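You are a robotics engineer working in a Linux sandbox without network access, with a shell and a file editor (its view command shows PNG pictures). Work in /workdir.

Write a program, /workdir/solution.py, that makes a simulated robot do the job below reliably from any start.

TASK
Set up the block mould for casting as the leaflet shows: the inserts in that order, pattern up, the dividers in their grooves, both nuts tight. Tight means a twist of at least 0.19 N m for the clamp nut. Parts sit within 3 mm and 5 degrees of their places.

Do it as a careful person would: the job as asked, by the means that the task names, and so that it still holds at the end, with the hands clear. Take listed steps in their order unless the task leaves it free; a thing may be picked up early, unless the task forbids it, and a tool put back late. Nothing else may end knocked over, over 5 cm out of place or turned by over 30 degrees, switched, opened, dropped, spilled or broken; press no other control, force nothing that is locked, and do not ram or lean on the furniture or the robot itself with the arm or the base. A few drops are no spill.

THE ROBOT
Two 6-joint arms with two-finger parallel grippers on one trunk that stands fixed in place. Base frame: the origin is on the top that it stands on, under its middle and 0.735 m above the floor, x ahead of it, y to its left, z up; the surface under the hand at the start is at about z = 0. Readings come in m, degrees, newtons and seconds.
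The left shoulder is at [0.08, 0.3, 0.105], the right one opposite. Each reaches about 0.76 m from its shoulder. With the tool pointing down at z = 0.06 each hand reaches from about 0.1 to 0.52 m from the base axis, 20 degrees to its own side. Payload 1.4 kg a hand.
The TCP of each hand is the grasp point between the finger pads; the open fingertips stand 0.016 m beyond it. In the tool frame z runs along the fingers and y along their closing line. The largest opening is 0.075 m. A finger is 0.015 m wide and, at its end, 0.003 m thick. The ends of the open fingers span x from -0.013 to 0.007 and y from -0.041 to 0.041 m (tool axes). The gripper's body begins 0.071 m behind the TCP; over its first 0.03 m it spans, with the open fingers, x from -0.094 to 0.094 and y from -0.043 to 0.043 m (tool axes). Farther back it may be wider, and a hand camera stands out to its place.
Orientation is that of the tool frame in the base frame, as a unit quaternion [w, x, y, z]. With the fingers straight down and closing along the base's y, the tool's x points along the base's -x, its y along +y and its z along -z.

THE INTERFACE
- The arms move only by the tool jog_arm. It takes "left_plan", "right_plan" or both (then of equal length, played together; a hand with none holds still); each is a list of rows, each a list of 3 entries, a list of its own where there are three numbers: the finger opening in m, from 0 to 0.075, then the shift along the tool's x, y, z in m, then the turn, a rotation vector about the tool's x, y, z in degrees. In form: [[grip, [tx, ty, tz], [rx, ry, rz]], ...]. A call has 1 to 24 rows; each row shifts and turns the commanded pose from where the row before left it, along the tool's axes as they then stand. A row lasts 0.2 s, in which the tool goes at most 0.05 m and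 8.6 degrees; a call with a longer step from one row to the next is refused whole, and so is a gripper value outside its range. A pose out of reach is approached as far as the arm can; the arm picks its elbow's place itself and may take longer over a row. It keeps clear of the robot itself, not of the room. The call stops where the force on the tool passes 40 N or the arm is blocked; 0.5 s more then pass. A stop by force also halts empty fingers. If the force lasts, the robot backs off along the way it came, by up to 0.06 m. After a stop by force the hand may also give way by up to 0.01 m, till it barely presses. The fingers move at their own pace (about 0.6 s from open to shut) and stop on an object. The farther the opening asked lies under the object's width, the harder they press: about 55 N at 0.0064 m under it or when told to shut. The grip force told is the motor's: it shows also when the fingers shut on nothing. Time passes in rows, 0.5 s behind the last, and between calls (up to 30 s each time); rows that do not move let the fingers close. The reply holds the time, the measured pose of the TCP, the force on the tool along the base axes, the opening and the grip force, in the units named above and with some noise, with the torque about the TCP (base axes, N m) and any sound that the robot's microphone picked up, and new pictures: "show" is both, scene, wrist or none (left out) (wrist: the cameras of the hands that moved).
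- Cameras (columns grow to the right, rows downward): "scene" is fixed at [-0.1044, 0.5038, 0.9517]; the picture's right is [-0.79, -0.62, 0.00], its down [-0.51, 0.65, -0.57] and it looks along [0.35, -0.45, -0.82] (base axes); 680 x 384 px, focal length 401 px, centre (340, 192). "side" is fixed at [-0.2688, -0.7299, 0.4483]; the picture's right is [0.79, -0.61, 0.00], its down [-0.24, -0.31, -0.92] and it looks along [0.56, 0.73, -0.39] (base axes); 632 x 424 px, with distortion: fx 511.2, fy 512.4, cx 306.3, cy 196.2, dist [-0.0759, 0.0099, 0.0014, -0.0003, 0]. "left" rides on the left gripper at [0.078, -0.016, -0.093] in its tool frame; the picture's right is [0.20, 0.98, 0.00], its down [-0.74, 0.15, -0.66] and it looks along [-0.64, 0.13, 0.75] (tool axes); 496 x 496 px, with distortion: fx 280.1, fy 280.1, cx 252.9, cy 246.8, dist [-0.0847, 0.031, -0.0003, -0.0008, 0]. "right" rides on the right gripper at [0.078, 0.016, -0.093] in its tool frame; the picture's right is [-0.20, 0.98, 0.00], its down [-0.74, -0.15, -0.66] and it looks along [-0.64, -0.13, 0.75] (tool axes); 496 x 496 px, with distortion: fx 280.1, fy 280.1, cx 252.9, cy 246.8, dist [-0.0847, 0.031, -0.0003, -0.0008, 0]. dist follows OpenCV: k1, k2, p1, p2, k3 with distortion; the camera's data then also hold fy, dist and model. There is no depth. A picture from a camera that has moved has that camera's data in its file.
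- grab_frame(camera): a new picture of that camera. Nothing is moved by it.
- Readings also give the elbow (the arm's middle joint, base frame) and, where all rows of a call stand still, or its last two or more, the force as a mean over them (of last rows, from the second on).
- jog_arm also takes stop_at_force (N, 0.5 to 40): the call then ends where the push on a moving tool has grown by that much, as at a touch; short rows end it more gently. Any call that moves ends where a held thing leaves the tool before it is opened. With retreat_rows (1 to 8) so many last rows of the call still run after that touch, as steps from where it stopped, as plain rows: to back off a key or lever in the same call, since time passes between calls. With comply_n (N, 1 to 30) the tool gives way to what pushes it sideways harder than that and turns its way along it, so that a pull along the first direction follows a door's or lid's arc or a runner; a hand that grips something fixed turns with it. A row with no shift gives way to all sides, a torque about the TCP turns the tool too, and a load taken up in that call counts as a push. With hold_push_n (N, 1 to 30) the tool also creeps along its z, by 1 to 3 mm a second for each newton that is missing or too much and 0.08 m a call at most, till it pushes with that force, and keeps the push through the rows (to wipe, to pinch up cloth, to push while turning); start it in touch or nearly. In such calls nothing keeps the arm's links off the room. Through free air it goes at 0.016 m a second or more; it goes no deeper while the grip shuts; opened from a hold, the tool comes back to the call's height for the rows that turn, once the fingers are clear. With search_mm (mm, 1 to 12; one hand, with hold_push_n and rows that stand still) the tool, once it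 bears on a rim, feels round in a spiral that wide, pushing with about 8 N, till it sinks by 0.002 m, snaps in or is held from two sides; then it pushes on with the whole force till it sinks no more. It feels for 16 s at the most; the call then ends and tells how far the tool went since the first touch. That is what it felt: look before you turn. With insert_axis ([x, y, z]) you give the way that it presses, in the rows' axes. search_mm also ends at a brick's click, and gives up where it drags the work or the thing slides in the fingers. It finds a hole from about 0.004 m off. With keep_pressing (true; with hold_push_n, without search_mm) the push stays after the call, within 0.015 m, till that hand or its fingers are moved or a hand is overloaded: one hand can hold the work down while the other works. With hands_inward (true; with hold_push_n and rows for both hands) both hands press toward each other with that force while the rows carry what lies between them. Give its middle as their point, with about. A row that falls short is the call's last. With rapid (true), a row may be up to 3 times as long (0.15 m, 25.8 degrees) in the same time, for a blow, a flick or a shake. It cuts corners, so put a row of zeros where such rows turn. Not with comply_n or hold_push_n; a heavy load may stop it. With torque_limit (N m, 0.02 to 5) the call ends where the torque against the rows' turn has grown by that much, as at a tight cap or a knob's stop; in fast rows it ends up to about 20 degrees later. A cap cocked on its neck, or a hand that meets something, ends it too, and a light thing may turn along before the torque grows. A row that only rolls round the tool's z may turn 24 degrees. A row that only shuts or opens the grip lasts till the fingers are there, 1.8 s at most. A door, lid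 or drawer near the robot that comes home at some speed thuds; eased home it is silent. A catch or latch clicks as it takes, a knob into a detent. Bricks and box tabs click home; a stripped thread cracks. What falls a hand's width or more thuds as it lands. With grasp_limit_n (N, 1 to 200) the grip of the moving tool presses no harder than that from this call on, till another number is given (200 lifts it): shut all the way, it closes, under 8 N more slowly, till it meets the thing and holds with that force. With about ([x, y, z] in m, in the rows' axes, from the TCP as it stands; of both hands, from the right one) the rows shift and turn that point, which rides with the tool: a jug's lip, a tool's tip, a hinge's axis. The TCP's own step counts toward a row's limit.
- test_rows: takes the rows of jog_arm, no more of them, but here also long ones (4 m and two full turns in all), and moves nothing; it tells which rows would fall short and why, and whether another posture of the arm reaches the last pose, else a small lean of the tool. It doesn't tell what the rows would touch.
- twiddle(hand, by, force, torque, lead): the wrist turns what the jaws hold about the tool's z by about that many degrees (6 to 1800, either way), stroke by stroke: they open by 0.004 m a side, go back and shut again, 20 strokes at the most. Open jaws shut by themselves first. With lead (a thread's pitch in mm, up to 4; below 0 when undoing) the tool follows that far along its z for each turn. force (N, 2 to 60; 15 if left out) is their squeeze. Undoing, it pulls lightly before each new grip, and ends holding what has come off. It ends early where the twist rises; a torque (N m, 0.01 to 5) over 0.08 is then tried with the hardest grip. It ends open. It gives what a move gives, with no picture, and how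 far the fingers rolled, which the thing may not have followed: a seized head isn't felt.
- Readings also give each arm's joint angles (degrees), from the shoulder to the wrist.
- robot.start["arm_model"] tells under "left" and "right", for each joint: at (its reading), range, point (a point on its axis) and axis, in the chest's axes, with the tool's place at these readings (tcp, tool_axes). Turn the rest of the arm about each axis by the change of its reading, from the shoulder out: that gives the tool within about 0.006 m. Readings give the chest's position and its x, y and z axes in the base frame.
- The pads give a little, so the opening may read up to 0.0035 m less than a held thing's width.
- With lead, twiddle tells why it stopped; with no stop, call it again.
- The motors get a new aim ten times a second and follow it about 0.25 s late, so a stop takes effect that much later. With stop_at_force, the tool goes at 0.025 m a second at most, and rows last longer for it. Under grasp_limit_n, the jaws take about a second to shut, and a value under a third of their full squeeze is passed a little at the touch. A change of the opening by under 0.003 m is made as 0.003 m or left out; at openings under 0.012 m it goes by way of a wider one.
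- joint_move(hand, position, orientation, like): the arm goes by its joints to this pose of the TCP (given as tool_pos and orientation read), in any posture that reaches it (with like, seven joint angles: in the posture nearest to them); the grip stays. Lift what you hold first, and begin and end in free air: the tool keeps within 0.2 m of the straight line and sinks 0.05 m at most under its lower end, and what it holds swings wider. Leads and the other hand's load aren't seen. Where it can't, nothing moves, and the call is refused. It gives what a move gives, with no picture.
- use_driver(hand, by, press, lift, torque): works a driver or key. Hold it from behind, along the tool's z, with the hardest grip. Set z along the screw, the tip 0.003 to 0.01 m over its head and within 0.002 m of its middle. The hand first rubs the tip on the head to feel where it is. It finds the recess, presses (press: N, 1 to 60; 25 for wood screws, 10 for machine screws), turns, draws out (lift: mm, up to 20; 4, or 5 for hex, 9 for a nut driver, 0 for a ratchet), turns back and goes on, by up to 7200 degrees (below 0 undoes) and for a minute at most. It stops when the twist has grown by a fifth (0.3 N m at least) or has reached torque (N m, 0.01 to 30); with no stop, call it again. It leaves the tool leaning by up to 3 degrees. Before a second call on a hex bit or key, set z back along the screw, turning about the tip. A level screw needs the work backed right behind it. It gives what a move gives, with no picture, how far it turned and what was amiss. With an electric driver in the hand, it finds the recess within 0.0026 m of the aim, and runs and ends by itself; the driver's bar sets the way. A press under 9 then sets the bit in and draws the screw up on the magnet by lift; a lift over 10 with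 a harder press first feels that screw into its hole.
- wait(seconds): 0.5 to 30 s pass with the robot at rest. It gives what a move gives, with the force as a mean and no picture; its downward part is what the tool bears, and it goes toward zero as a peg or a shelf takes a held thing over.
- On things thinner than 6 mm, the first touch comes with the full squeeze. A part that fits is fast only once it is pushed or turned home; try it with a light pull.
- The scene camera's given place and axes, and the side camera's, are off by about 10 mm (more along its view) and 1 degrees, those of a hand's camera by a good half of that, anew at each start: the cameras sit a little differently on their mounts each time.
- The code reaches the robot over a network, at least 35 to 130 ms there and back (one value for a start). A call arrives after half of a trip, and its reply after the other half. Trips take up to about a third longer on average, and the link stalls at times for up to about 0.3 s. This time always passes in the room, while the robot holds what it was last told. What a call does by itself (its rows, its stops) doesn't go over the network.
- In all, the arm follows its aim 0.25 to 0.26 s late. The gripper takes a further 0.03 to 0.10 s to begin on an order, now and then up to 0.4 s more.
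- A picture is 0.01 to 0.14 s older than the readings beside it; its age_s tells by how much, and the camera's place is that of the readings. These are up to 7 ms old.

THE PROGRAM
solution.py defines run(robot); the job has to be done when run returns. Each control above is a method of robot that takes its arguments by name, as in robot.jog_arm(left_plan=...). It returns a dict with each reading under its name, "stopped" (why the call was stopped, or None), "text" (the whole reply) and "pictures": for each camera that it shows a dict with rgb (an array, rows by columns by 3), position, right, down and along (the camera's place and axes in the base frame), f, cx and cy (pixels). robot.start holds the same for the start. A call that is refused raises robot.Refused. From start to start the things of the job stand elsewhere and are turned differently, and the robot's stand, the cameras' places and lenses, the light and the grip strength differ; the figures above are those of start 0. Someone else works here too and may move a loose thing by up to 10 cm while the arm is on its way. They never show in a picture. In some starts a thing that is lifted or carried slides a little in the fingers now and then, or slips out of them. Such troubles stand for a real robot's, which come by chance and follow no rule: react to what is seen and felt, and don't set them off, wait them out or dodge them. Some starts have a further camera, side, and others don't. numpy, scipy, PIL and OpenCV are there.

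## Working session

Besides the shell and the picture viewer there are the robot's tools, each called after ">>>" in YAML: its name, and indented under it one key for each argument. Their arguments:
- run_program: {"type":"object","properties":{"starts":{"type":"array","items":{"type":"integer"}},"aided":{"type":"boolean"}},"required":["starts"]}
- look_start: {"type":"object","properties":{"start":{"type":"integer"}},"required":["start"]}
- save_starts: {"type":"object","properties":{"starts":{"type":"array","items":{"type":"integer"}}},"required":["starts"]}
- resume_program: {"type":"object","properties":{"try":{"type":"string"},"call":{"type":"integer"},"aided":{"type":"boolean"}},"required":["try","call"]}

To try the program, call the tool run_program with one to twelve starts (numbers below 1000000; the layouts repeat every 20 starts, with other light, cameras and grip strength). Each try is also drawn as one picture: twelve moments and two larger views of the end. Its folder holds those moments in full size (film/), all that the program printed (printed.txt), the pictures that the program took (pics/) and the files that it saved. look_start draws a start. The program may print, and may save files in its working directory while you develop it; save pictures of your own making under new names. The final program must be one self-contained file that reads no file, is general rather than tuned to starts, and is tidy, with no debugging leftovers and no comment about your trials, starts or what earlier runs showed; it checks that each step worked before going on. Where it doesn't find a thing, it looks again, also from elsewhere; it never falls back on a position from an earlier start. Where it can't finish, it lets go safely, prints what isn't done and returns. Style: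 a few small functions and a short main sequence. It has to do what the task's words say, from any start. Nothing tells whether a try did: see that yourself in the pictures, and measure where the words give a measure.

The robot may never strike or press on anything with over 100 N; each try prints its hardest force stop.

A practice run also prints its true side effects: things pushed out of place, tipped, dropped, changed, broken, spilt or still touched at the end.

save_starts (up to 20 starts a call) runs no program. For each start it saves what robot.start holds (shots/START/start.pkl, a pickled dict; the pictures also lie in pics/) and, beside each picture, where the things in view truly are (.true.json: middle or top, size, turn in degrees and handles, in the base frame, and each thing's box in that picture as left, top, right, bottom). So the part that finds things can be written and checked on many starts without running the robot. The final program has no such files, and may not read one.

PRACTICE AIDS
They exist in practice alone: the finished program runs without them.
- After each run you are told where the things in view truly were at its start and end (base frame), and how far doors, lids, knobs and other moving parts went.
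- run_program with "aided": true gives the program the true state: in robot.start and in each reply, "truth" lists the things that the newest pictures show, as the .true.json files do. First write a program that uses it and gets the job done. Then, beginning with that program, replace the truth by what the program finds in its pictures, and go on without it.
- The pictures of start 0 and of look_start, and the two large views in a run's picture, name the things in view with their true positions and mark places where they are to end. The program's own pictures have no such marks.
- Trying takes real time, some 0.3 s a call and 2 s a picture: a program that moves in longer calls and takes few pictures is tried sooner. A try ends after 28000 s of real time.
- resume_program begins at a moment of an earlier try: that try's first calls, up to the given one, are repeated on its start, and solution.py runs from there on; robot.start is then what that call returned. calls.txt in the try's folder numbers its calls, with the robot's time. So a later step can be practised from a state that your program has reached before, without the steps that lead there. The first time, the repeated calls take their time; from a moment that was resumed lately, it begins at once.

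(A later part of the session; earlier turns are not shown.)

>>> run_program:
  starts: [52,46,47,69,70,68,71,73,74,75,76,78]
  aided: true

```text
start 52: the program ran to its end; ended at 1599 s after 890 calls; force stops 0; side effects: none; picture: runs/032_start52/film.png
truly, at the start (base frame, m): flower insert middle [0.216, 0.362, 0.018], turned -37.0 degrees; pyramid insert middle [0.207, 0.279, 0.016], turned -11.0 degrees; ring insert middle [0.192, 0.189, 0.014], turned 137.0 degrees; grooved rail middle [0.378, 0.376, 0.029], turned 100.0 degrees; clamp bar middle [0.43, -0.34, 0.021], turned -91.0 degrees; grooved rail middle [0.568, 0.246, 0.029], turned 22.0 degrees; clamp bar middle [0.49, -0.34, 0.021], turned -89.0 degrees; divider middle [0.31, -0.255, 0.029], turned -90.0 degrees; divider middle [0.31, -0.3, 0.029], turned -90.0 degrees; divider middle [0.31, -0.345, 0.029], turned -90.0 degrees; divider middle [0.31, -0.39, 0.029], turned -90.0 degrees; clamp nut middle [0.282, -0.151, 0.017], turned -95.0 degrees; clamp nut middle [0.364, -0.499, 0.011], turned 59.0 degrees; block mould work board middle [0.4, -0.04, 0.011], turned -90.0 degrees; mould base middle [0.38, -0.04, 0.045], turned -90.0 degrees; leaflet middle [0.7, -0.057, 0.133], turned -92.0 degrees
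truly, at the end (base frame, m): flower insert middle [0.38, 0.016, 0.027], turned 180.0 degrees; pyramid insert middle [0.38, -0.04, 0.027], turned 0.0 degrees; ring insert middle [0.38, -0.096, 0.027], turned 180.0 degrees; grooved rail middle [0.416, -0.04, 0.042], turned 90.0 degrees; clamp bar middle [0.342, -0.04, 0.066], turned -90.0 degrees; grooved rail middle [0.343, -0.039, 0.042], turned -90.0 degrees; clamp bar middle [0.418, -0.04, 0.066], turned 90.0 degrees; divider middle [0.379, -0.068, 0.042], turned -90.0 degrees; divider middle [0.379, -0.123, 0.042], turned -90.0 degrees; divider middle [0.38, -0.012, 0.042], turned -90.0 degrees; divider middle [0.381, 0.044, 0.042], turned -90.0 degrees; clamp nut middle [0.342, -0.04, 0.078], turned -121.0 degrees; clamp nut middle [0.418, -0.04, 0.078], turned 150.0 degrees
dropped divider 1
The mould is set up.

start 46: the program ran to its end; ended at 1936 s after 1142 calls; force stops 0; side effects: none; picture: runs/032_start46/film.png
truly, at the start (base frame, m): flower insert middle [0.263, 0.05, 0.019], turned 117.0 degrees; pyramid insert middle [0.127, 0.111, 0.01], turned -106.0 degrees; ring insert middle [0.217, 0.312, 0.018], turned 162.0 degrees; grooved rail middle [0.558, 0.231, 0.029], turned -95.0 degrees; clamp bar middle [0.43, -0.39, 0.021], turned -91.0 degrees; grooved rail middle [0.488, 0.155, 0.029], turned 88.0 degrees; clamp bar middle [0.49, -0.39, 0.021], turned -89.0 degrees; divider middle [0.31, -0.305, 0.029], turned -90.0 degrees; divider middle [0.31, -0.35, 0.029], turned -90.0 degrees; divider middle [0.31, -0.395, 0.029], turned -90.0 degrees; divider middle [0.31, -0.44, 0.029], turned -90.0 degrees; clamp nut middle [0.306, -0.257, 0.017], turned 5.0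 degrees; clamp nut middle [0.367, -0.339, 0.017], turned -97.0 degrees; block mould work board middle [0.4, -0.09, 0.011], turned -90.0 degrees; mould base middle [0.38, -0.09, 0.045], turned -90.0 degrees; leaflet middle [0.698, -0.129, 0.133], turned -89.0 degrees
truly, at the end (base frame, m): flower insert middle [0.428, -0.242, 0.027], turned 25.0 degrees; pyramid insert middle [0.377, -0.266, 0.027], turned 116.0 degrees; ring insert middle [0.326, -0.29, 0.027], turned -64.0 degrees; grooved rail middle [0.361, -0.232, 0.042], turned -155.0 degrees; clamp bar middle [0.393, -0.3, 0.066], turned 25.0 degrees; grooved rail middle [0.392, -0.299, 0.042], turned 25.0 degrees; clamp bar middle [0.36, -0.231, 0.066], turned 26.0 degrees; divider middle [0.351, -0.277, 0.042], turned -155.0 degrees; divider middle [0.402, -0.254, 0.042], turned -155.0 degrees; divider middle [0.453, -0.23, 0.042], turned -155.0 degrees; divider middle [0.301, -0.302, 0.042], turned 26.0 degrees; clamp nut middle [0.36, -0.231, 0.078], turned 23.0 degrees; clamp nut middle [0.393, -0.3, 0.078], turned -168.0 degrees; mould base middle [0.377, -0.265, 0.045], turned -155.0 degrees; block mould work board middle [0.351, -0.147, 0.011], turned -92.0 degrees
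dropped divider 2
Stopped: dev time cap. Not done: tightening a nut.

start 47: the program ran to its end; ended at 1908 s after 1209 calls; force stops 0; side effects: none; picture: runs/032_start47/film.png
truly, at the start (base frame, m): flower insert middle [0.228, 0.5, 0.019], turned 36.0 degrees; pyramid insert middle [0.167, 0.325, 0.018], turned 155.0 degrees; ring insert middle [0.199, 0.125, 0.019], turned 173.0 degrees; grooved rail middle [0.333, 0.451, 0.029], turned -104.0 degrees; clamp bar middle [0.38, -0.14, 0.021], turned -91.0 degrees; grooved rail middle [0.498, 0.492, 0.029], turned 90.0 degrees; clamp bar middle [0.44, -0.14, 0.021], turned -89.0 degrees; divider middle [0.26, -0.055, 0.029], turned -90.0 degrees; divider middle [0.26, -0.1, 0.029], turned -90.0 degrees; divider middle [0.26, -0.145, 0.029], turned -90.0 degrees; divider middle [0.26, -0.19, 0.029], turned -90.0 degrees; clamp nut middle [0.092, 0.04, 0.008], turned -4.0 degrees; clamp nut middle [0.399, -0.302, 0.011], turned 177.0 degrees; mould base middle [0.33, 0.16, 0.045], turned -90.0 degrees; block mould work board middle [0.35, 0.16, 0.011], turned -90.0 degrees; leaflet middle [0.648, 0.065, 0.133], turned -89.0 degrees
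truly, at the end (base frame, m): flower insert middle [0.331, 0.217, 0.027], turned -90.0 degrees; pyramid insert middle [0.331, 0.16, 0.027], turned 180.0 degrees; ring insert middle [0.331, 0.104, 0.027], turned 180.0 degrees; grooved rail middle [0.367, 0.16, 0.042], turned 90.0 degrees; clamp bar middle [0.369, 0.16, 0.066], turned -90.0 degrees; grooved rail middle [0.294, 0.16, 0.042], turned -90.0 degrees; clamp bar middle [0.293, 0.16, 0.066], turned -90.0 degrees; divider middle [0.33, 0.244, 0.042], turned -90.0 degrees; divider middle [0.331, 0.188, 0.042], turned -90.0 degrees; divider middle [0.331, 0.132, 0.042], turned -90.0 degrees; divider middle [0.331, 0.076, 0.042], turned -90.0 degrees; clamp nut middle [0.368, 0.16, 0.078], turned 87.0 degrees; clamp nut middle [0.292, 0.16, 0.08], turned -56.0 degrees; mould base middle [0.33, 0.16, 0.045], turned -90.0 degrees; block mould work board middle [0.35, 0.16, 0.011], turned -90.0 degrees
toppled rail
Stopped: dev time cap. Not done: tightening a nut.

start 69: the program ran to its end; ended at 1526 s after 787 calls; force stops 0; side effects: none; picture: runs/032_start69/film.png
truly, at the start (base frame, m): flower insert middle [0.224, 0.365, 0.019], turned 9.0 degrees; pyramid insert middle [0.221, 0.477, 0.019], turned -32.0 degrees; ring insert middle [0.209, 0.243, 0.016], turned -169.0 degrees; grooved rail middle [0.425, 0.399, 0.029], turned -94.0 degrees; clamp bar middle [0.43, -0.24, 0.021], turned -91.0 degrees; grooved rail middle [0.567, 0.343, 0.029], turned -23.0 degrees; clamp bar middle [0.49, -0.24, 0.021], turned -89.0 degrees; divider middle [0.31, -0.155, 0.029], turned -90.0 degrees; divider middle [0.31, -0.2, 0.029], turned -90.0 degrees; divider middle [0.31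, -0.245, 0.029], turned -90.0 degrees; divider middle [0.31, -0.29, 0.029], turned -90.0 degrees; clamp nut middle [0.221, -0.4, 0.01], turned 97.0 degrees; clamp nut middle [0.381, -0.331, 0.017], turned 138.0 degrees; mould base middle [0.38, 0.06, 0.045], turned -90.0 degrees; block mould work board middle [0.4, 0.06, 0.011], turned -90.0 degrees; leaflet middle [0.705, 0.06, 0.133], turned -90.0 degrees
truly, at the end (base frame, m): flower insert middle [0.381, 0.117, 0.027], turned -180.0 degrees; pyramid insert middle [0.381, 0.061, 0.027], turned 0.0 degrees; ring insert middle [0.381, 0.004, 0.027], turned 90.0 degrees; grooved rail middle [0.291, 0.113, 0.027], turned -91.0 degrees; clamp bar middle [0.43, -0.24, 0.021], turned -91.0 degrees; grooved rail middle [0.416, 0.06, 0.042], turned 90.0 degrees; clamp bar middle [0.49, -0.24, 0.021], turned -89.0 degrees; divider middle [0.31, -0.155, 0.029], turned -90.0 degrees; divider middle [0.31, -0.2, 0.029], turned -90.0 degrees; divider middle [0.31, -0.245, 0.029], turned -90.0 degrees; divider middle [0.31, -0.29, 0.029], turned -90.0 degrees; clamp nut middle [0.221, -0.4, 0.01], turned 98.0 degrees; clamp nut middle [0.381, -0.331, 0.017], turned 138.0 degrees
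toppled rail
Stopped: the rail could not be placed. Not done: seating a rail, seating a divider, seating a divider, seating a divider, seating a divider, seating a clamp bar, seating a clamp bar, seating a nut, seating a nut, tightening a nut, tightening a nut.

start 70: the program ran to its end; ended at 1593 s after 1002 calls; force stops 0; side effects: none; picture: runs/032_start70/film.png
truly, at the start (base frame, m): flower insert middle [0.272, 0.506, 0.019], turned 50.0 degrees; pyramid insert middle [0.177, 0.547, 0.019], turned 117.0 degrees; ring insert middle [0.212, 0.037, 0.019], turned 41.0 degrees; grooved rail middle [0.352, 0.405, 0.029], turned -89.0 degrees; clamp bar middle [0.38, -0.19, 0.021], turned -91.0 degrees; grooved rail middle [0.411, 0.372, 0.029], turned 94.0 degrees; clamp bar middle [0.44, -0.19, 0.021], turned -89.0 degrees; divider middle [0.26, -0.105, 0.029], turned -90.0 degrees; divider middle [0.26, -0.15, 0.029], turned -90.0 degrees; divider middle [0.26, -0.195, 0.029], turned -90.0 degrees; divider middle [0.26, -0.24, 0.029], turned -90.0 degrees; clamp nut middle [0.206, -0.278, 0.017], turned -95.0 degrees; clamp nut middle [0.377, -0.334, 0.017], turned -54.0 degrees; mould base middle [0.33, 0.11, 0.045], turned -90.0 degrees; block mould work board middle [0.35, 0.11, 0.011], turned -90.0 degrees; leaflet middle [0.652, 0.069, 0.133], turned -89.0 degrees
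truly, at the end (base frame, m): flower insert middle [0.33, 0.168, 0.027], turned -90.0 degrees; pyramid insert middle [0.33, 0.112, 0.027], turned 90.0 degrees; ring insert middle [0.33, 0.056, 0.027], turned 90.0 degrees; grooved rail middle [0.366, 0.112, 0.042], turned 90.0 degrees; clamp bar middle [0.292, 0.111, 0.066], turned -90.0 degrees; grooved rail middle [0.293, 0.112, 0.042], turned -90.0 degrees; clamp bar middle [0.368, 0.112, 0.066], turned -91.0 degrees; divider middle [0.329, 0.196, 0.042], turned -90.0 degrees; divider middle [0.329, 0.14, 0.042], turned -90.0 degrees; divider middle [0.329, 0.084, 0.042], turned -90.0 degrees; divider middle [0.328, 0.029, 0.042], turned -90.0 degrees; clamp nut middle [0.292, 0.112, 0.078], turned -97.0 degrees; clamp nut middle [0.368, 0.112, 0.078], turned -70.0 degrees; mould base middle [0.33, 0.112, 0.045], turned -90.0 degrees
The mould is set up.

start 68: the program ran to its end; ended at 1908 s after 1214 calls; force stops 0; side effects: none; picture: runs/032_start68/film.png
truly, at the start (base frame, m): flower insert middle [0.277, 0.255, 0.019], turned -13.0 degrees; pyramid insert middle [0.197, 0.481, 0.019], turned 20.0 degrees; ring insert middle [0.207, 0.036, 0.019], turned -93.0 degrees; grooved rail middle [0.352, 0.355, 0.029], turned -89.0 degrees; clamp bar middle [0.38, -0.24, 0.021], turned -91.0 degrees; grooved rail middle [0.448, 0.345, 0.029], turned -79.0 degrees; clamp bar middle [0.44, -0.24, 0.021], turned -89.0 degrees; divider middle [0.26, -0.155, 0.029], turned -90.0 degrees; divider middle [0.26, -0.2, 0.029], turned -90.0 degrees; divider middle [0.26, -0.245, 0.029], turned -90.0 degrees; divider middle [0.26, -0.29, 0.029], turned -90.0 degrees; clamp nut middle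 [0.146, -0.357, 0.013], turned -99.0 degrees; clamp nut middle [0.39, -0.4, 0.01], turned -10.0 degrees; mould base middle [0.33, 0.06, 0.045], turned -90.0 degrees; block mould work board middle [0.35, 0.06, 0.011], turned -90.0 degrees; leaflet middle [0.656, 0.045, 0.133], turned -90.0 degrees
truly, at the end (base frame, m): flower insert middle [0.33, 0.117, 0.027], turned -90.0 degrees; pyramid insert middle [0.33, 0.061, 0.027], turned -90.0 degrees; ring insert middle [0.33, 0.005, 0.027], turned 180.0 degrees; grooved rail middle [0.366, 0.061, 0.042], turned 90.0 degrees; clamp bar middle [0.292, 0.061, 0.066], turned 90.0 degrees; grooved rail middle [0.293, 0.061, 0.042], turned -90.0 degrees; clamp bar middle [0.368, 0.06, 0.066], turned -90.0 degrees; divider middle [0.33, 0.145, 0.042], turned -90.0 degrees; divider middle [0.329, -0.022, 0.042], turned 90.0 degrees; divider middle [0.329, 0.033, 0.042], turned -90.0 degrees; divider middle [0.329, 0.089, 0.042], turned -90.0 degrees; clamp nut middle [0.292, 0.06, 0.078], turned -114.0 degrees; clamp nut middle [0.368, 0.061, 0.078], turned 23.0 degrees; flower cast middle [0.125, 0.465, -0.216], turned -90.0 degrees; slim leaf cast middle [0.145, -0.355, -0.216], turned 2.0 degrees
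dropped divider 2
Stopped: dev time cap. Not done: tightening a nut.

start 71: the program ran to its end; ended at 1013 s after 731 calls; force stops 0; side effects: none; picture: runs/032_start71/film.png
truly, at the start (base frame, m): flower insert middle [0.212, 0.293, 0.017], turned -98.0 degrees; pyramid insert middle [0.305, 0.227, 0.019], turned 155.0 degrees; ring insert middle [0.239, 0.094, 0.019], turned -100.0 degrees; grooved rail middle [0.402, 0.205, 0.029], turned -89.0 degrees; clamp bar middle [0.43, -0.39, 0.021], turned -91.0 degrees; grooved rail middle [0.523, 0.264, 0.029], turned 65.0 degrees; clamp bar middle [0.49, -0.39, 0.021], turned -89.0 degrees; divider middle [0.31, -0.305, 0.029], turned -90.0 degrees; divider middle [0.31, -0.35, 0.029], turned -90.0 degrees; divider middle [0.31, -0.395, 0.029], turned -90.0 degrees; divider middle [0.31, -0.44, 0.029], turned -90.0 degrees; clamp nut middle [0.094, -0.475, 0.008], turned -157.0 degrees; clamp nut middle [0.381, -0.397, 0.017], turned -166.0 degrees; block mould work board middle [0.4, -0.09, 0.011], turned -90.0 degrees; mould base middle [0.38, -0.09, 0.045], turned -90.0 degrees; leaflet middle [0.702, -0.098, 0.133], turned -91.0 degrees
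truly, at the end (base frame, m): flower insert middle [0.38, -0.034, 0.027], turned -90.0 degrees; pyramid insert middle [0.38, -0.09, 0.027], turned -180.0 degrees; ring insert middle [0.381, -0.146, 0.027], turned -90.0 degrees; grooved rail middle [0.344, -0.09, 0.042], turned -90.0 degrees; clamp bar middle [0.43, -0.39, 0.021], turned -91.0 degrees; grooved rail middle [0.416, -0.09, 0.042], turned 90.0 degrees; clamp bar middle [0.49, -0.39, 0.021], turned -89.0 degrees; divider middle [0.261, -0.151, 0.029], turned -60.0 degrees; divider middle [0.31, -0.35, 0.029], turned -90.0 degrees; divider middle [0.38, -0.006, 0.042], turned -90.0 degrees; divider middle [0.32, -0.235, 0.012], turned -149.0 degrees; clamp nut middle [0.094, -0.475, 0.008], turned -157.0 degrees; clamp nut middle [0.381, -0.397, 0.017], turned -166.0 degrees
dropped divider 2
Stopped: the divider could not be placed. Not done: seating a divider, seating a divider, seating a divider, seating a clamp bar, seating a clamp bar, seating a nut, seating a nut, tightening a nut, tightening a nut.

start 73: the program ran to its end; ended at 634 s after 415 calls; force stops 0; side effects: none; picture: runs/032_start73/film.png
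truly, at the start (base frame, m): flower insert middle [0.326, 0.351, 0.019], turned -14.0 degrees; pyramid insert middle [0.203, 0.249, 0.015], turned 180.0 degrees; ring insert middle [0.273, 0.263, 0.019], turned -82.0 degrees; grooved rail middle [0.419, 0.394, 0.029], turned 96.0 degrees; clamp bar middle [0.43, -0.24, 0.021], turned -91.0 degrees; grooved rail middle [0.549, 0.3, 0.029], turned 75.0 degrees; clamp bar middle [0.49, -0.24, 0.021], turned -89.0 degrees; divider middle [0.31, -0.155, 0.029], turned -90.0 degrees; divider middle [0.31, -0.2, 0.029], turned -90.0 degrees; divider middle [0.31, -0.245, 0.029], turned -90.0 degrees; divider middle [0.31, -0.29, 0.029], turned -90.0 degrees; clamp nut middle [0.32, -0.374, 0.017], turned 125.0 degrees; clamp nut middle [0.383, -0.36, 0.017], turned 58.0 degrees; mould base middle [0.38, 0.06, 0.045], turned -90.0 degrees; block mould work board middle [0.4, 0.06, 0.011], turned -90.0 degrees; leaflet middle [0.716, 0.102, 0.133], turned -90.0 degrees
truly, at the end (base frame, m): flower insert middle [0.381, 0.117, 0.027], turned -90.0 degrees; pyramid insert middle [0.38, 0.061, 0.027], turned 180.0 degrees; ring insert middle [0.381, 0.004, 0.027], turned -90.0 degrees; grooved rail middle [0.285, 0.006, 0.02], turned -88.0 degrees; clamp bar middle [0.43, -0.24, 0.021], turned -91.0 degrees; grooved rail middle [0.417, 0.061, 0.042], turned 90.0 degrees; clamp bar middle [0.49, -0.24, 0.021], turned -89.0 degrees; divider middle [0.31, -0.155, 0.029], turned -90.0 degrees; divider middle [0.31, -0.2, 0.029], turned -90.0 degrees; divider middle [0.31, -0.245, 0.029], turned -90.0 degrees; divider middle [0.31, -0.29, 0.029], turned -90.0 degrees; clamp nut middle [0.32, -0.374, 0.017], turned 125.0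 degrees; clamp nut middle [0.383, -0.36, 0.017], turned 58.0 degrees; mould base middle [0.38, 0.06, 0.045], turned -90.0 degrees; block mould work board middle [0.4, 0.06, 0.011], turned -90.0 degrees
toppled rail
Stopped: the mould base was not found. Not done: seating a rail, seating a divider, seating a divider, seating a divider, seating a divider, seating a clamp bar, seating a clamp bar, seating a nut, seating a nut, tightening a nut, tightening a nut.

start 74: the program ran to its end; ended at 1908 s after 1445 calls; force stops 1, the hardest at 40 N; side effects: none; picture: runs/032_start74/film.png
truly, at the start (base frame, m): flower insert middle [0.176, 0.491, 0.019], turned -179.0 degrees; pyramid insert middle [0.15, 0.338, 0.014], turned 93.0 degrees; ring insert middle [0.203, 0.051, 0.019], turned 122.0 degrees; grooved rail middle [0.316, 0.39, 0.029], turned 39.0 degrees; clamp bar middle [0.38, -0.24, 0.021], turned -91.0 degrees; grooved rail middle [0.497, 0.377, 0.029], turned 91.0 degrees; clamp bar middle [0.44, -0.24, 0.021], turned -89.0 degrees; divider middle [0.26, -0.155, 0.029], turned -90.0 degrees; divider middle [0.26, -0.2, 0.029], turned -90.0 degrees; divider middle [0.26, -0.245, 0.029], turned -90.0 degrees; divider middle [0.26, -0.29, 0.029], turned -90.0 degrees; clamp nut middle [0.201, -0.379, 0.017], turned 77.0 degrees; clamp nut middle [0.294, -0.399, 0.012], turned -42.0 degrees; mould base middle [0.33, 0.06, 0.045], turned -90.0 degrees; block mould work board middle [0.35, 0.06, 0.011], turned -90.0 degrees; leaflet middle [0.657, 0.094, 0.133], turned -90.0 degrees
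truly, at the end (base frame, m): flower insert middle [0.33, 0.117, 0.027], turned 0.0 degrees; pyramid insert middle [0.33, 0.06, 0.027], turned -180.0 degrees; ring insert middle [0.33, 0.005, 0.027], turned 90.0 degrees; grooved rail middle [0.366, 0.061, 0.042], turned 90.0 degrees; clamp bar middle [0.368, 0.06, 0.066], turned -90.0 degrees; grooved rail middle [0.293, 0.061, 0.042], turned -90.0 degrees; clamp bar middle [0.293, 0.06, 0.066], turned -90.0 degrees; divider middle [0.33, 0.145, 0.042], turned -90.0 degrees; divider middle [0.329, 0.089, 0.042], turned -90.0 degrees; divider middle [0.33, -0.024, 0.042], turned -90.0 degrees; divider middle [0.33, 0.033, 0.042], turned -90.0 degrees; clamp nut middle [0.292, 0.061, 0.079], turned -117.0 degrees; clamp nut middle [0.368, 0.061, 0.078], turned 24.0 degrees
toppled rail
Stopped: dev time cap. Not done: tightening a nut.

start 75: the program ran to its end; ended at 1474 s after 851 calls; force stops 0; side effects: none; picture: runs/032_start75/film.png
truly, at the start (base frame, m): flower insert middle [0.327, 0.254, 0.019], turned 32.0 degrees; pyramid insert middle [0.226, 0.339, 0.019], turned 80.0 degrees; ring insert middle [0.245, -0.106, 0.019], turned -124.0 degrees; grooved rail middle [0.402, 0.255, 0.029], turned -89.0 degrees; clamp bar middle [0.43, -0.34, 0.021], turned -91.0 degrees; grooved rail middle [0.514, 0.199, 0.029], turned 130.0 degrees; clamp bar middle [0.49, -0.34, 0.021], turned -89.0 degrees; divider middle [0.31, -0.255, 0.029], turned -90.0 degrees; divider middle [0.31, -0.3, 0.029], turned -90.0 degrees; divider middle [0.31, -0.345, 0.029], turned -90.0 degrees; divider middle [0.31, -0.39, 0.029], turned -90.0 degrees; clamp nut middle [0.223, -0.513, 0.013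], turned 6.0 degrees; clamp nut middle [0.447, -0.486, 0.017], turned -76.0 degrees; block mould work board middle [0.4, -0.04, 0.011], turned -90.0 degrees; mould base middle [0.38, -0.04, 0.045], turned -90.0 degrees; leaflet middle [0.707, -0.075, 0.133], turned -90.0 degrees
truly, at the end (base frame, m): flower insert middle [0.38, 0.016, 0.027], turned -90.0 degrees; pyramid insert middle [0.38, -0.04, 0.027], turned 0.0 degrees; ring insert middle [0.38, -0.096, 0.027], turned 0.0 degrees; grooved rail middle [0.343, -0.039, 0.042], turned -90.0 degrees; clamp bar middle [0.342, -0.04, 0.066], turned -90.0 degrees; grooved rail middle [0.416, -0.04, 0.042], turned 90.0 degrees; clamp bar middle [0.418, -0.04, 0.066], turned 90.0 degrees; divider middle [0.378, -0.124, 0.042], turned 90.0 degrees; divider middle [0.379, -0.012, 0.042], turned -90.0 degrees; divider middle [0.38, -0.068, 0.042], turned -90.0 degrees; divider middle [0.381, 0.044, 0.042], turned -90.0 degrees; clamp nut middle [0.342, -0.04, 0.078], turned 75.0 degrees; clamp nut middle [0.418, -0.04, 0.078], turned -58.0 degrees
dropped divider 2
The mould is set up.

start 76: the program ran to its end; ended at 955 s after 547 calls; force stops 0; side effects: none; picture: runs/032_start76/film.png
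truly, at the start (base frame, m): flower insert middle [0.24, 0.248, 0.019], turned -24.0 degrees; pyramid insert middle [0.231, 0.447, 0.019], turned -112.0 degrees; ring insert middle [0.326, 0.466, 0.017], turned 12.0 degrees; grooved rail middle [0.39, 0.283, 0.029], turned -79.0 degrees; clamp bar middle [0.43, -0.29, 0.021], turned -91.0 degrees; grooved rail middle [0.517, 0.396, 0.029], turned -75.0 degrees; clamp bar middle [0.49, -0.29, 0.021], turned -89.0 degrees; divider middle [0.31, -0.205, 0.029], turned -90.0 degrees; divider middle [0.31, -0.25, 0.029], turned -90.0 degrees; divider middle [0.31, -0.295, 0.029], turned -90.0 degrees; divider middle [0.31, -0.34, 0.029], turned -90.0 degrees; clamp nut middle [0.278, -0.074, 0.017], turned -169.0 degrees; clamp nut middle [0.554, -0.342, 0.017], turned -151.0 degrees; mould base middle [0.38, 0.01, 0.045], turned -90.0 degrees; block mould work board middle [0.4, 0.01, 0.011], turned -90.0 degrees; leaflet middle [0.701, 0.046, 0.133], turned -89.0 degrees
truly, at the end (base frame, m): flower insert middle [0.381, 0.067, 0.027], turned -90.0 degrees; pyramid insert middle [0.381, 0.011, 0.027], turned -90.0 degrees; ring insert middle [0.38, -0.046, 0.027], turned 180.0 degrees; grooved rail middle [0.417, 0.009, 0.042], turned 90.0 degrees; clamp bar middle [0.43, -0.29, 0.021], turned -91.0 degrees; grooved rail middle [0.474, 0.345, 0.02], turned 30.0 degrees; clamp bar middle [0.49, -0.29, 0.021], turned -89.0 degrees; divider middle [0.31, -0.205, 0.029], turned -90.0 degrees; divider middle [0.31, -0.25, 0.029], turned -90.0 degrees; divider middle [0.31, -0.295, 0.029], turned -90.0 degrees; divider middle [0.31, -0.34, 0.029], turned -90.0 degrees; clamp nut middle [0.278, -0.074, 0.017],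 turned -169.0 degrees; clamp nut middle [0.554, -0.342, 0.017], turned -152.0 degrees
toppled rail
Stopped: the rail could not be placed. Not done: seating a rail, seating a divider, seating a divider, seating a divider, seating a divider, seating a clamp bar, seating a clamp bar, seating a nut, seating a nut, tightening a nut, tightening a nut.

start 78: the program ran to its end; ended at 1536 s after 934 calls; force stops 0; side effects: none; picture: runs/032_start78/film.png
truly, at the start (base frame, m): flower insert middle [0.245, 0.142, 0.019], turned -133.0 degrees; pyramid insert middle [0.235, 0.307, 0.019], turned 173.0 degrees; ring insert middle [0.249, 0.032, 0.019], turned -107.0 degrees; grooved rail middle [0.402, 0.255, 0.029], turned -89.0 degrees; clamp bar middle [0.43, -0.34, 0.021], turned -91.0 degrees; grooved rail middle [0.503, 0.225, 0.029], turned 54.0 degrees; clamp bar middle [0.49, -0.34, 0.021], turned -89.0 degrees; divider middle [0.31, -0.255, 0.029], turned -90.0 degrees; divider middle [0.31, -0.3, 0.029], turned -90.0 degrees; divider middle [0.31, -0.345, 0.029], turned -90.0 degrees; divider middle [0.31, -0.39, 0.029], turned -90.0 degrees; clamp nut middle [0.179, -0.131, 0.008], turned -146.0 degrees; clamp nut middle [0.375, -0.387, 0.017], turned 150.0 degrees; block mould work board middle [0.4, -0.04, 0.011], turned -90.0 degrees; mould base middle [0.38, -0.04, 0.045], turned -90.0 degrees; leaflet middle [0.711, -0.063, 0.133], turned -89.0 degrees
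truly, at the end (base frame, m): flower insert middle [0.38, 0.017, 0.027], turned 180.0 degrees; pyramid insert middle [0.379, -0.039, 0.027], turned 90.0 degrees; ring insert middle [0.379, -0.095, 0.027], turned -90.0 degrees; grooved rail middle [0.415, -0.04, 0.042], turned 90.0 degrees; clamp bar middle [0.341, -0.04, 0.066], turned -90.0 degrees; grooved rail middle [0.342, -0.039, 0.042], turned -90.0 degrees; clamp bar middle [0.416, -0.041, 0.066], turned 90.0 degrees; divider middle [0.378, -0.012, 0.042], turned -90.0 degrees; divider middle [0.378, -0.123, 0.042], turned -90.0 degrees; divider middle [0.378, -0.068, 0.042], turned -90.0 degrees; divider middle [0.378, 0.044, 0.042], turned -90.0 degrees; clamp nut middle [0.341, -0.04, 0.078], turned -39.0 degrees; clamp nut middle [0.417, -0.04, 0.078], turned -178.0 degrees
toppled rail
The mould is set up.
```

```bash
cd /workdir; for s in 46 47 68 74 70; do echo "== $s"; grep -E '^ *(felt|nut |TROUBLE|CHECKPOINT (5|9|1.) |DROPPED|MOULD|SWEEP)' runs/032_start$s/log.txt | grep -v 'MOULD \[ *-\?0\.[0-9]* *-\?0\.' | sed -E 's/ +/ /g' | cut -c1-120 | head -44; done
```

```text
== 46
TROUBLE the rail is not where it was TRUE [36.8 35.7 -4.6] tilt 0 dyaw 6.2
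CHECKPOINT 5 rail call 312 t 520.2
DROPPED divider 615.6
TROUBLE dev drop TRUE [ -9.8 -36.8 -51.3] tilt 0 dyaw -0.4
TROUBLE the divider is not where it was TRUE [-50.3 -3.4 -16.8] tilt 0 dyaw -67.1
TROUBLE the divider is not where it was TRUE [-14.2 52.6 1. ] tilt 117 dyaw 70.4
TROUBLE the divider is not where it was TRUE [-152.4 12.4 25.1] tilt 0 dyaw -44.4
TROUBLE the divider is not where it was TRUE [ 15.5 88.3 -10.8] tilt 117 dyaw -1.6
TROUBLE the divider is not where it was TRUE [-167.3 165.9 -2.3] tilt 117 dyaw 14.4
TROUBLE the divider is not where it was TRUE [-14.9 -4.9 -16.6] tilt 90 dyaw 14.5
CHECKPOINT 9 divider call 734 t 1284.4
CHECKPOINT 10 clamp bar call 766 t 1343.7
CHECKPOINT 11 clamp bar call 801 t 1406.2
 felt -0.5 0.6 [ 0.64 0.33 -0.69] TRUE [ 1. -0.6 0. ] tilt 4
 nut [-0.4 0.76 6.21] TRUE [ 0.5 -0.7 0.3] tilt 0 TRUE [0. 0. 6.5] tilt 0
CHECKPOINT 12 nut call 839 t 1478.9
 felt -0.1 0.1 [-0.42 0.47 -0.77] TRUE [ 0.9 -1. 0. ] tilt 3
 nut [-0.54 1.15 6.53] TRUE [ 0.6 -1. -0. ] tilt 0 TRUE [0. 0. 6.5] tilt 0
CHECKPOINT 13 nut call 884 t 1545.2
SWEEP right 19 pitch 14
CHECKPOINT 14 tight call 1030 t 1757.5
SWEEP right 23 pitch 7
== 47
DROPPED rail 303.9
TROUBLE a move was refused TRUE [-0.4 -1.3 40.6] tilt 91 dyaw -148.3
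TROUBLE a move was refused TRUE [-1.1 -3.3 99.9] tilt 91 dyaw -165.7
CHECKPOINT 5 rail call 659 t 910.4
CHECKPOINT 9 divider call 805 t 1191.1
CHECKPOINT 10 clamp bar call 893 t 1377.9
CHECKPOINT 11 clamp bar call 930 t 1450.8
 felt 6.2 -5.8 [ 0.02 0.26 -0.96] TRUE [ 1.3 -1.6 0. ] tilt 3
 nut [-0.62 0.99 7.09] TRUE [ 0.6 -0.9 -0.6] tilt 0 TRUE [-0. -0. 6.5] tilt 0
CHECKPOINT 12 nut call 979 t 1537.2
 felt -0.5 0.8 [ 0.51 0.75 -0.42] TRUE [ 0.9 -0.4 0. ] tilt 3
 nut [-0.33 0.47 6.43] TRUE [ 0.4 -0.4 0.1] tilt 0 TRUE [-0. -0. 6.5] tilt 0
CHECKPOINT 13 nut call 1022 t 1621.8
SWEEP left 23 pitch 0
CHECKPOINT 14 tight call 1146 t 1804.0
SWEEP left 23 pitch 0
== 68
CHECKPOINT 5 rail call 259 t 350.8
DROPPED divider 447.4
TROUBLE dev drop TRUE [ -9.6 29. -66.1] tilt 90 dyaw 63.6
CHECKPOINT 9 divider call 501 t 787.9
TROUBLE the way is not clear TRUE [ -4.7 -2.2 -82.9] tilt 0 dyaw 3.8
CHECKPOINT 10 clamp bar call 553 t 881.7
CHECKPOINT 11 clamp bar call 583 t 941.2
 felt -1.5 1.9 [ 0.53 0.57 -0.61] TRUE [0.8 0.3 0. ] tilt 5
 nut [-0.73 -0.93 6.21] TRUE [0.8 0.9 0.3] tilt 0 TRUE [-0. -0. 6.5] tilt 0
CHECKPOINT 12 nut call 627 t 1033.2
TROUBLE the nut is not where it was TRUE [-205.8 43.1 2.9] tilt 90
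TROUBLE the way is not clear TRUE [11.7 8.2 2.4] tilt 90
TROUBLE the fingers met something TRUE [ 1.2 3.4 12.1] tilt 90
TROUBLE the fingers met something TRUE [ 2.3 -1.2 19.5] tilt 90
 felt 10.0 -7.0 [-0.5 0.12 -0.84] TRUE [-1.7 0.3 -5. ] tilt 150
 nut [ 4.99 -0.56 11.64] TRUE [-1.7 -0.2 -5.1] tilt 151 TRUE [ 3. -1. 6.5] tilt 151
 felt 4.6 -4.3 [-0.13 0.03 -0.98] TRUE [-0.9 0.2 0. ] tilt 173
 nut [2.01 0.06 4.46] TRUE [-1. -0. 0.] tilt 172 TRUE [1. 0. 4.5] tilt 172
CHECKPOINT 13 nut call 967 t 1448.2
SWEEP left 21 pitch 21
CHECKPOINT 14 tight call 1100 t 1666.3
SWEEP left 23 pitch 7
== 74
TROUBLE the fingers met something TRUE [ 3. -1.4 -3.1] tilt 12 dyaw -2.2
TROUBLE dev the way is not clear
DROPPED rail 360.0
TROUBLE the way is not clear TRUE [-0.6 -1.8 0.2] tilt 0 dyaw 0.1
TROUBLE the rail is not where it was TRUE [-30.4 1.8 37. ] tilt 2 dyaw -70.8
TROUBLE the rail is not where it was TRUE [15.6 -9.5 -1.7] tilt 0 dyaw -0.9
TROUBLE the rail cannot be reached TRUE [ 2. -2. -0.9] tilt 90 dyaw 174.3
TROUBLE the rail cannot be reached TRUE [-4.8 -0. -1.8] tilt 90 dyaw 20.8
TROUBLE the fingers met something TRUE [-0.6 3.3 1. ] tilt 90 dyaw 164.6
TROUBLE the rail cannot be reached TRUE [-1.1 0.5 -0.3] tilt 90 dyaw -1.6
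CHECKPOINT 5 rail call 813 t 939.3
TROUBLE the way is not clear TRUE [ -2.9 2.2 -73.6] tilt 0 dyaw 0.4
TROUBLE the way is not clear TRUE [ 1.1 1.2 -89.8] tilt 2 dyaw 0.7
CHECKPOINT 9 divider call 1001 t 1243.7
CHECKPOINT 10 clamp bar call 1033 t 1304.5
CHECKPOINT 11 clamp bar call 1069 t 1381.2
 felt 0.3 -0.4 [ 0.58 0.5 -0.63] TRUE [1. 0.1 0. ] tilt 3
 nut [-0.78 0.05 6.35] TRUE [0.8 0.1 0.1] tilt 0 TRUE [0. 0. 6.5] tilt 0
CHECKPOINT 12 nut call 1125 t 1480.8
 felt -0.4 0.5 [-0.55 0.19 -0.8 ] TRUE [-0.1 -0.3 0. ] tilt 3
 nut [0.21 0.35 6.79] TRUE [-0.2 -0.3 -0.3] tilt 0 TRUE [-0. -0. 6.5] tilt 0
CHECKPOINT 13 nut call 1249 t 1590.8
SWEEP left 23 pitch 7
CHECKPOINT 14 tight call 1373 t 1787.1
SWEEP left 23 pitch 0
== 70
CHECKPOINT 5 rail call 240 t 406.8
TROUBLE a pose is out of reach TRUE [-2. -0.6 0.5] tilt 1 dyaw -0.1
CHECKPOINT 9 divider call 444 t 808.2
CHECKPOINT 10 clamp bar call 479 t 875.9
CHECKPOINT 11 clamp bar call 514 t 947.7
 felt 1.8 -2.8 [ 0.47 0.76 -0.44] TRUE [-0.2 0. 0. ] tilt 2
 nut [ 0.01 -0.07 6.51] TRUE [-0. 0.1 -0. ] tilt 0 TRUE [-0. 0. 6.5] tilt 0
CHECKPOINT 12 nut call 563 t 1050.3
TROUBLE the nut is not where it was TRUE [-11.3 61.8 0.5] tilt 0
 felt 0.7 -0.9 [ 0.4 0.65 -0.64] TRUE [1. 1.2 0. ] tilt 3
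 nut [-0.68 -1.41 6.64] TRUE [ 0.7 1.5 -0.1] tilt 0 TRUE [-0. -0. 6.5] tilt 0
CHECKPOINT 13 nut call 762 t 1192.0
SWEEP left 23 pitch 7
CHECKPOINT 14 tight call 889 t 1400.3
SWEEP left 23 pitch 0
CHECKPOINT 15 tight call 1001 t 1589.2
```

```bash
cd /workdir && ls && wc -l src/* && cat build.py && cat lg.sh
```

```text
Ts.pkl
bak
build.py
cal.pkl
db.pkl
dev
e1.py
e2.py
e3.py
e4.py
e5.py
ed.py
fit0.py
geo.py
hb.py
hbv.py
lg.sh
lib.py
mk.py
mont.py
nc.py
nd.py
o1.txt
o2.txt
off.py
ov.py
pics
rs.py
runs
shots
solution.py
src
st.py
start0
t.py
t10.py
t11.py
t12.py
t13.py
t14.py
t15.py
t2.py
t3.py
t8.py
t9.py
tb2.py
tb3.py
tb4.py
tbias.py
tc.py
tfind.py
tm.py
tpl.py
tplan.py
tr1.py
treach.py
truth.py
tsurv.py
v
z1.py
   85 src/a_core.py
   96 src/b_shapes.py
   34 src/c_links.py
  157 src/c_parts.py
  227 src/d_view.py
  194 src/e_arm.py
  152 src/f_cell.py
  205 src/f_search.py
  121 src/g_plan.py
  288 src/h_act.py
   75 src/i_nut.py
  129 src/z_main.py
 1763 total
"""build.py [dev main file | final]"""
import sys,glob,re
arg=sys.argv[1] if len(sys.argv)>1 else None
files=sorted(glob.glob('src/[a-y]_*.py'))
s=''.join(open(f).read() for f in files)
if arg=='final':
    s+=open('src/z_main.py').read()
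    s=''.join(l for l in s.splitlines(True) if '#dev' not in l)
else:
    s+=open('src/z_main.py').read() if glob.glob('src/z_main.py') else ''
    s+='\n'+open('dev/devlog.py').read()
    if arg: s+='\n'+open(arg).read()
    s+='''
_run=run
def run(robot):
    robot=DEV.robot=Counter(robot)
    try: _run(robot)
    except Exception:
        import traceback;DEV.log(traceback.format_exc());print('EXC')
    finally: DEV.dump()
'''
open('solution.py','w').write(s)
compile(s,'solution.py','exec');print(len(s.splitlines()),'lines')
#!/bin/bash
# lg.sh run from-regex grep-regex lines
sed -n "/${2:-PLAN}/,\$p" runs/$1/log.txt | grep -E "${3:-.}" | sed -E 's/ +/ /g; s/\[ /\[/g; s/ \]/\]/g; s/([0-9]\.[0-9])[0-9]+( |\]|$)/\1\2/g; s/ \+- .*//' | cut -c1-${W:-130} | head -${4:-60}
```

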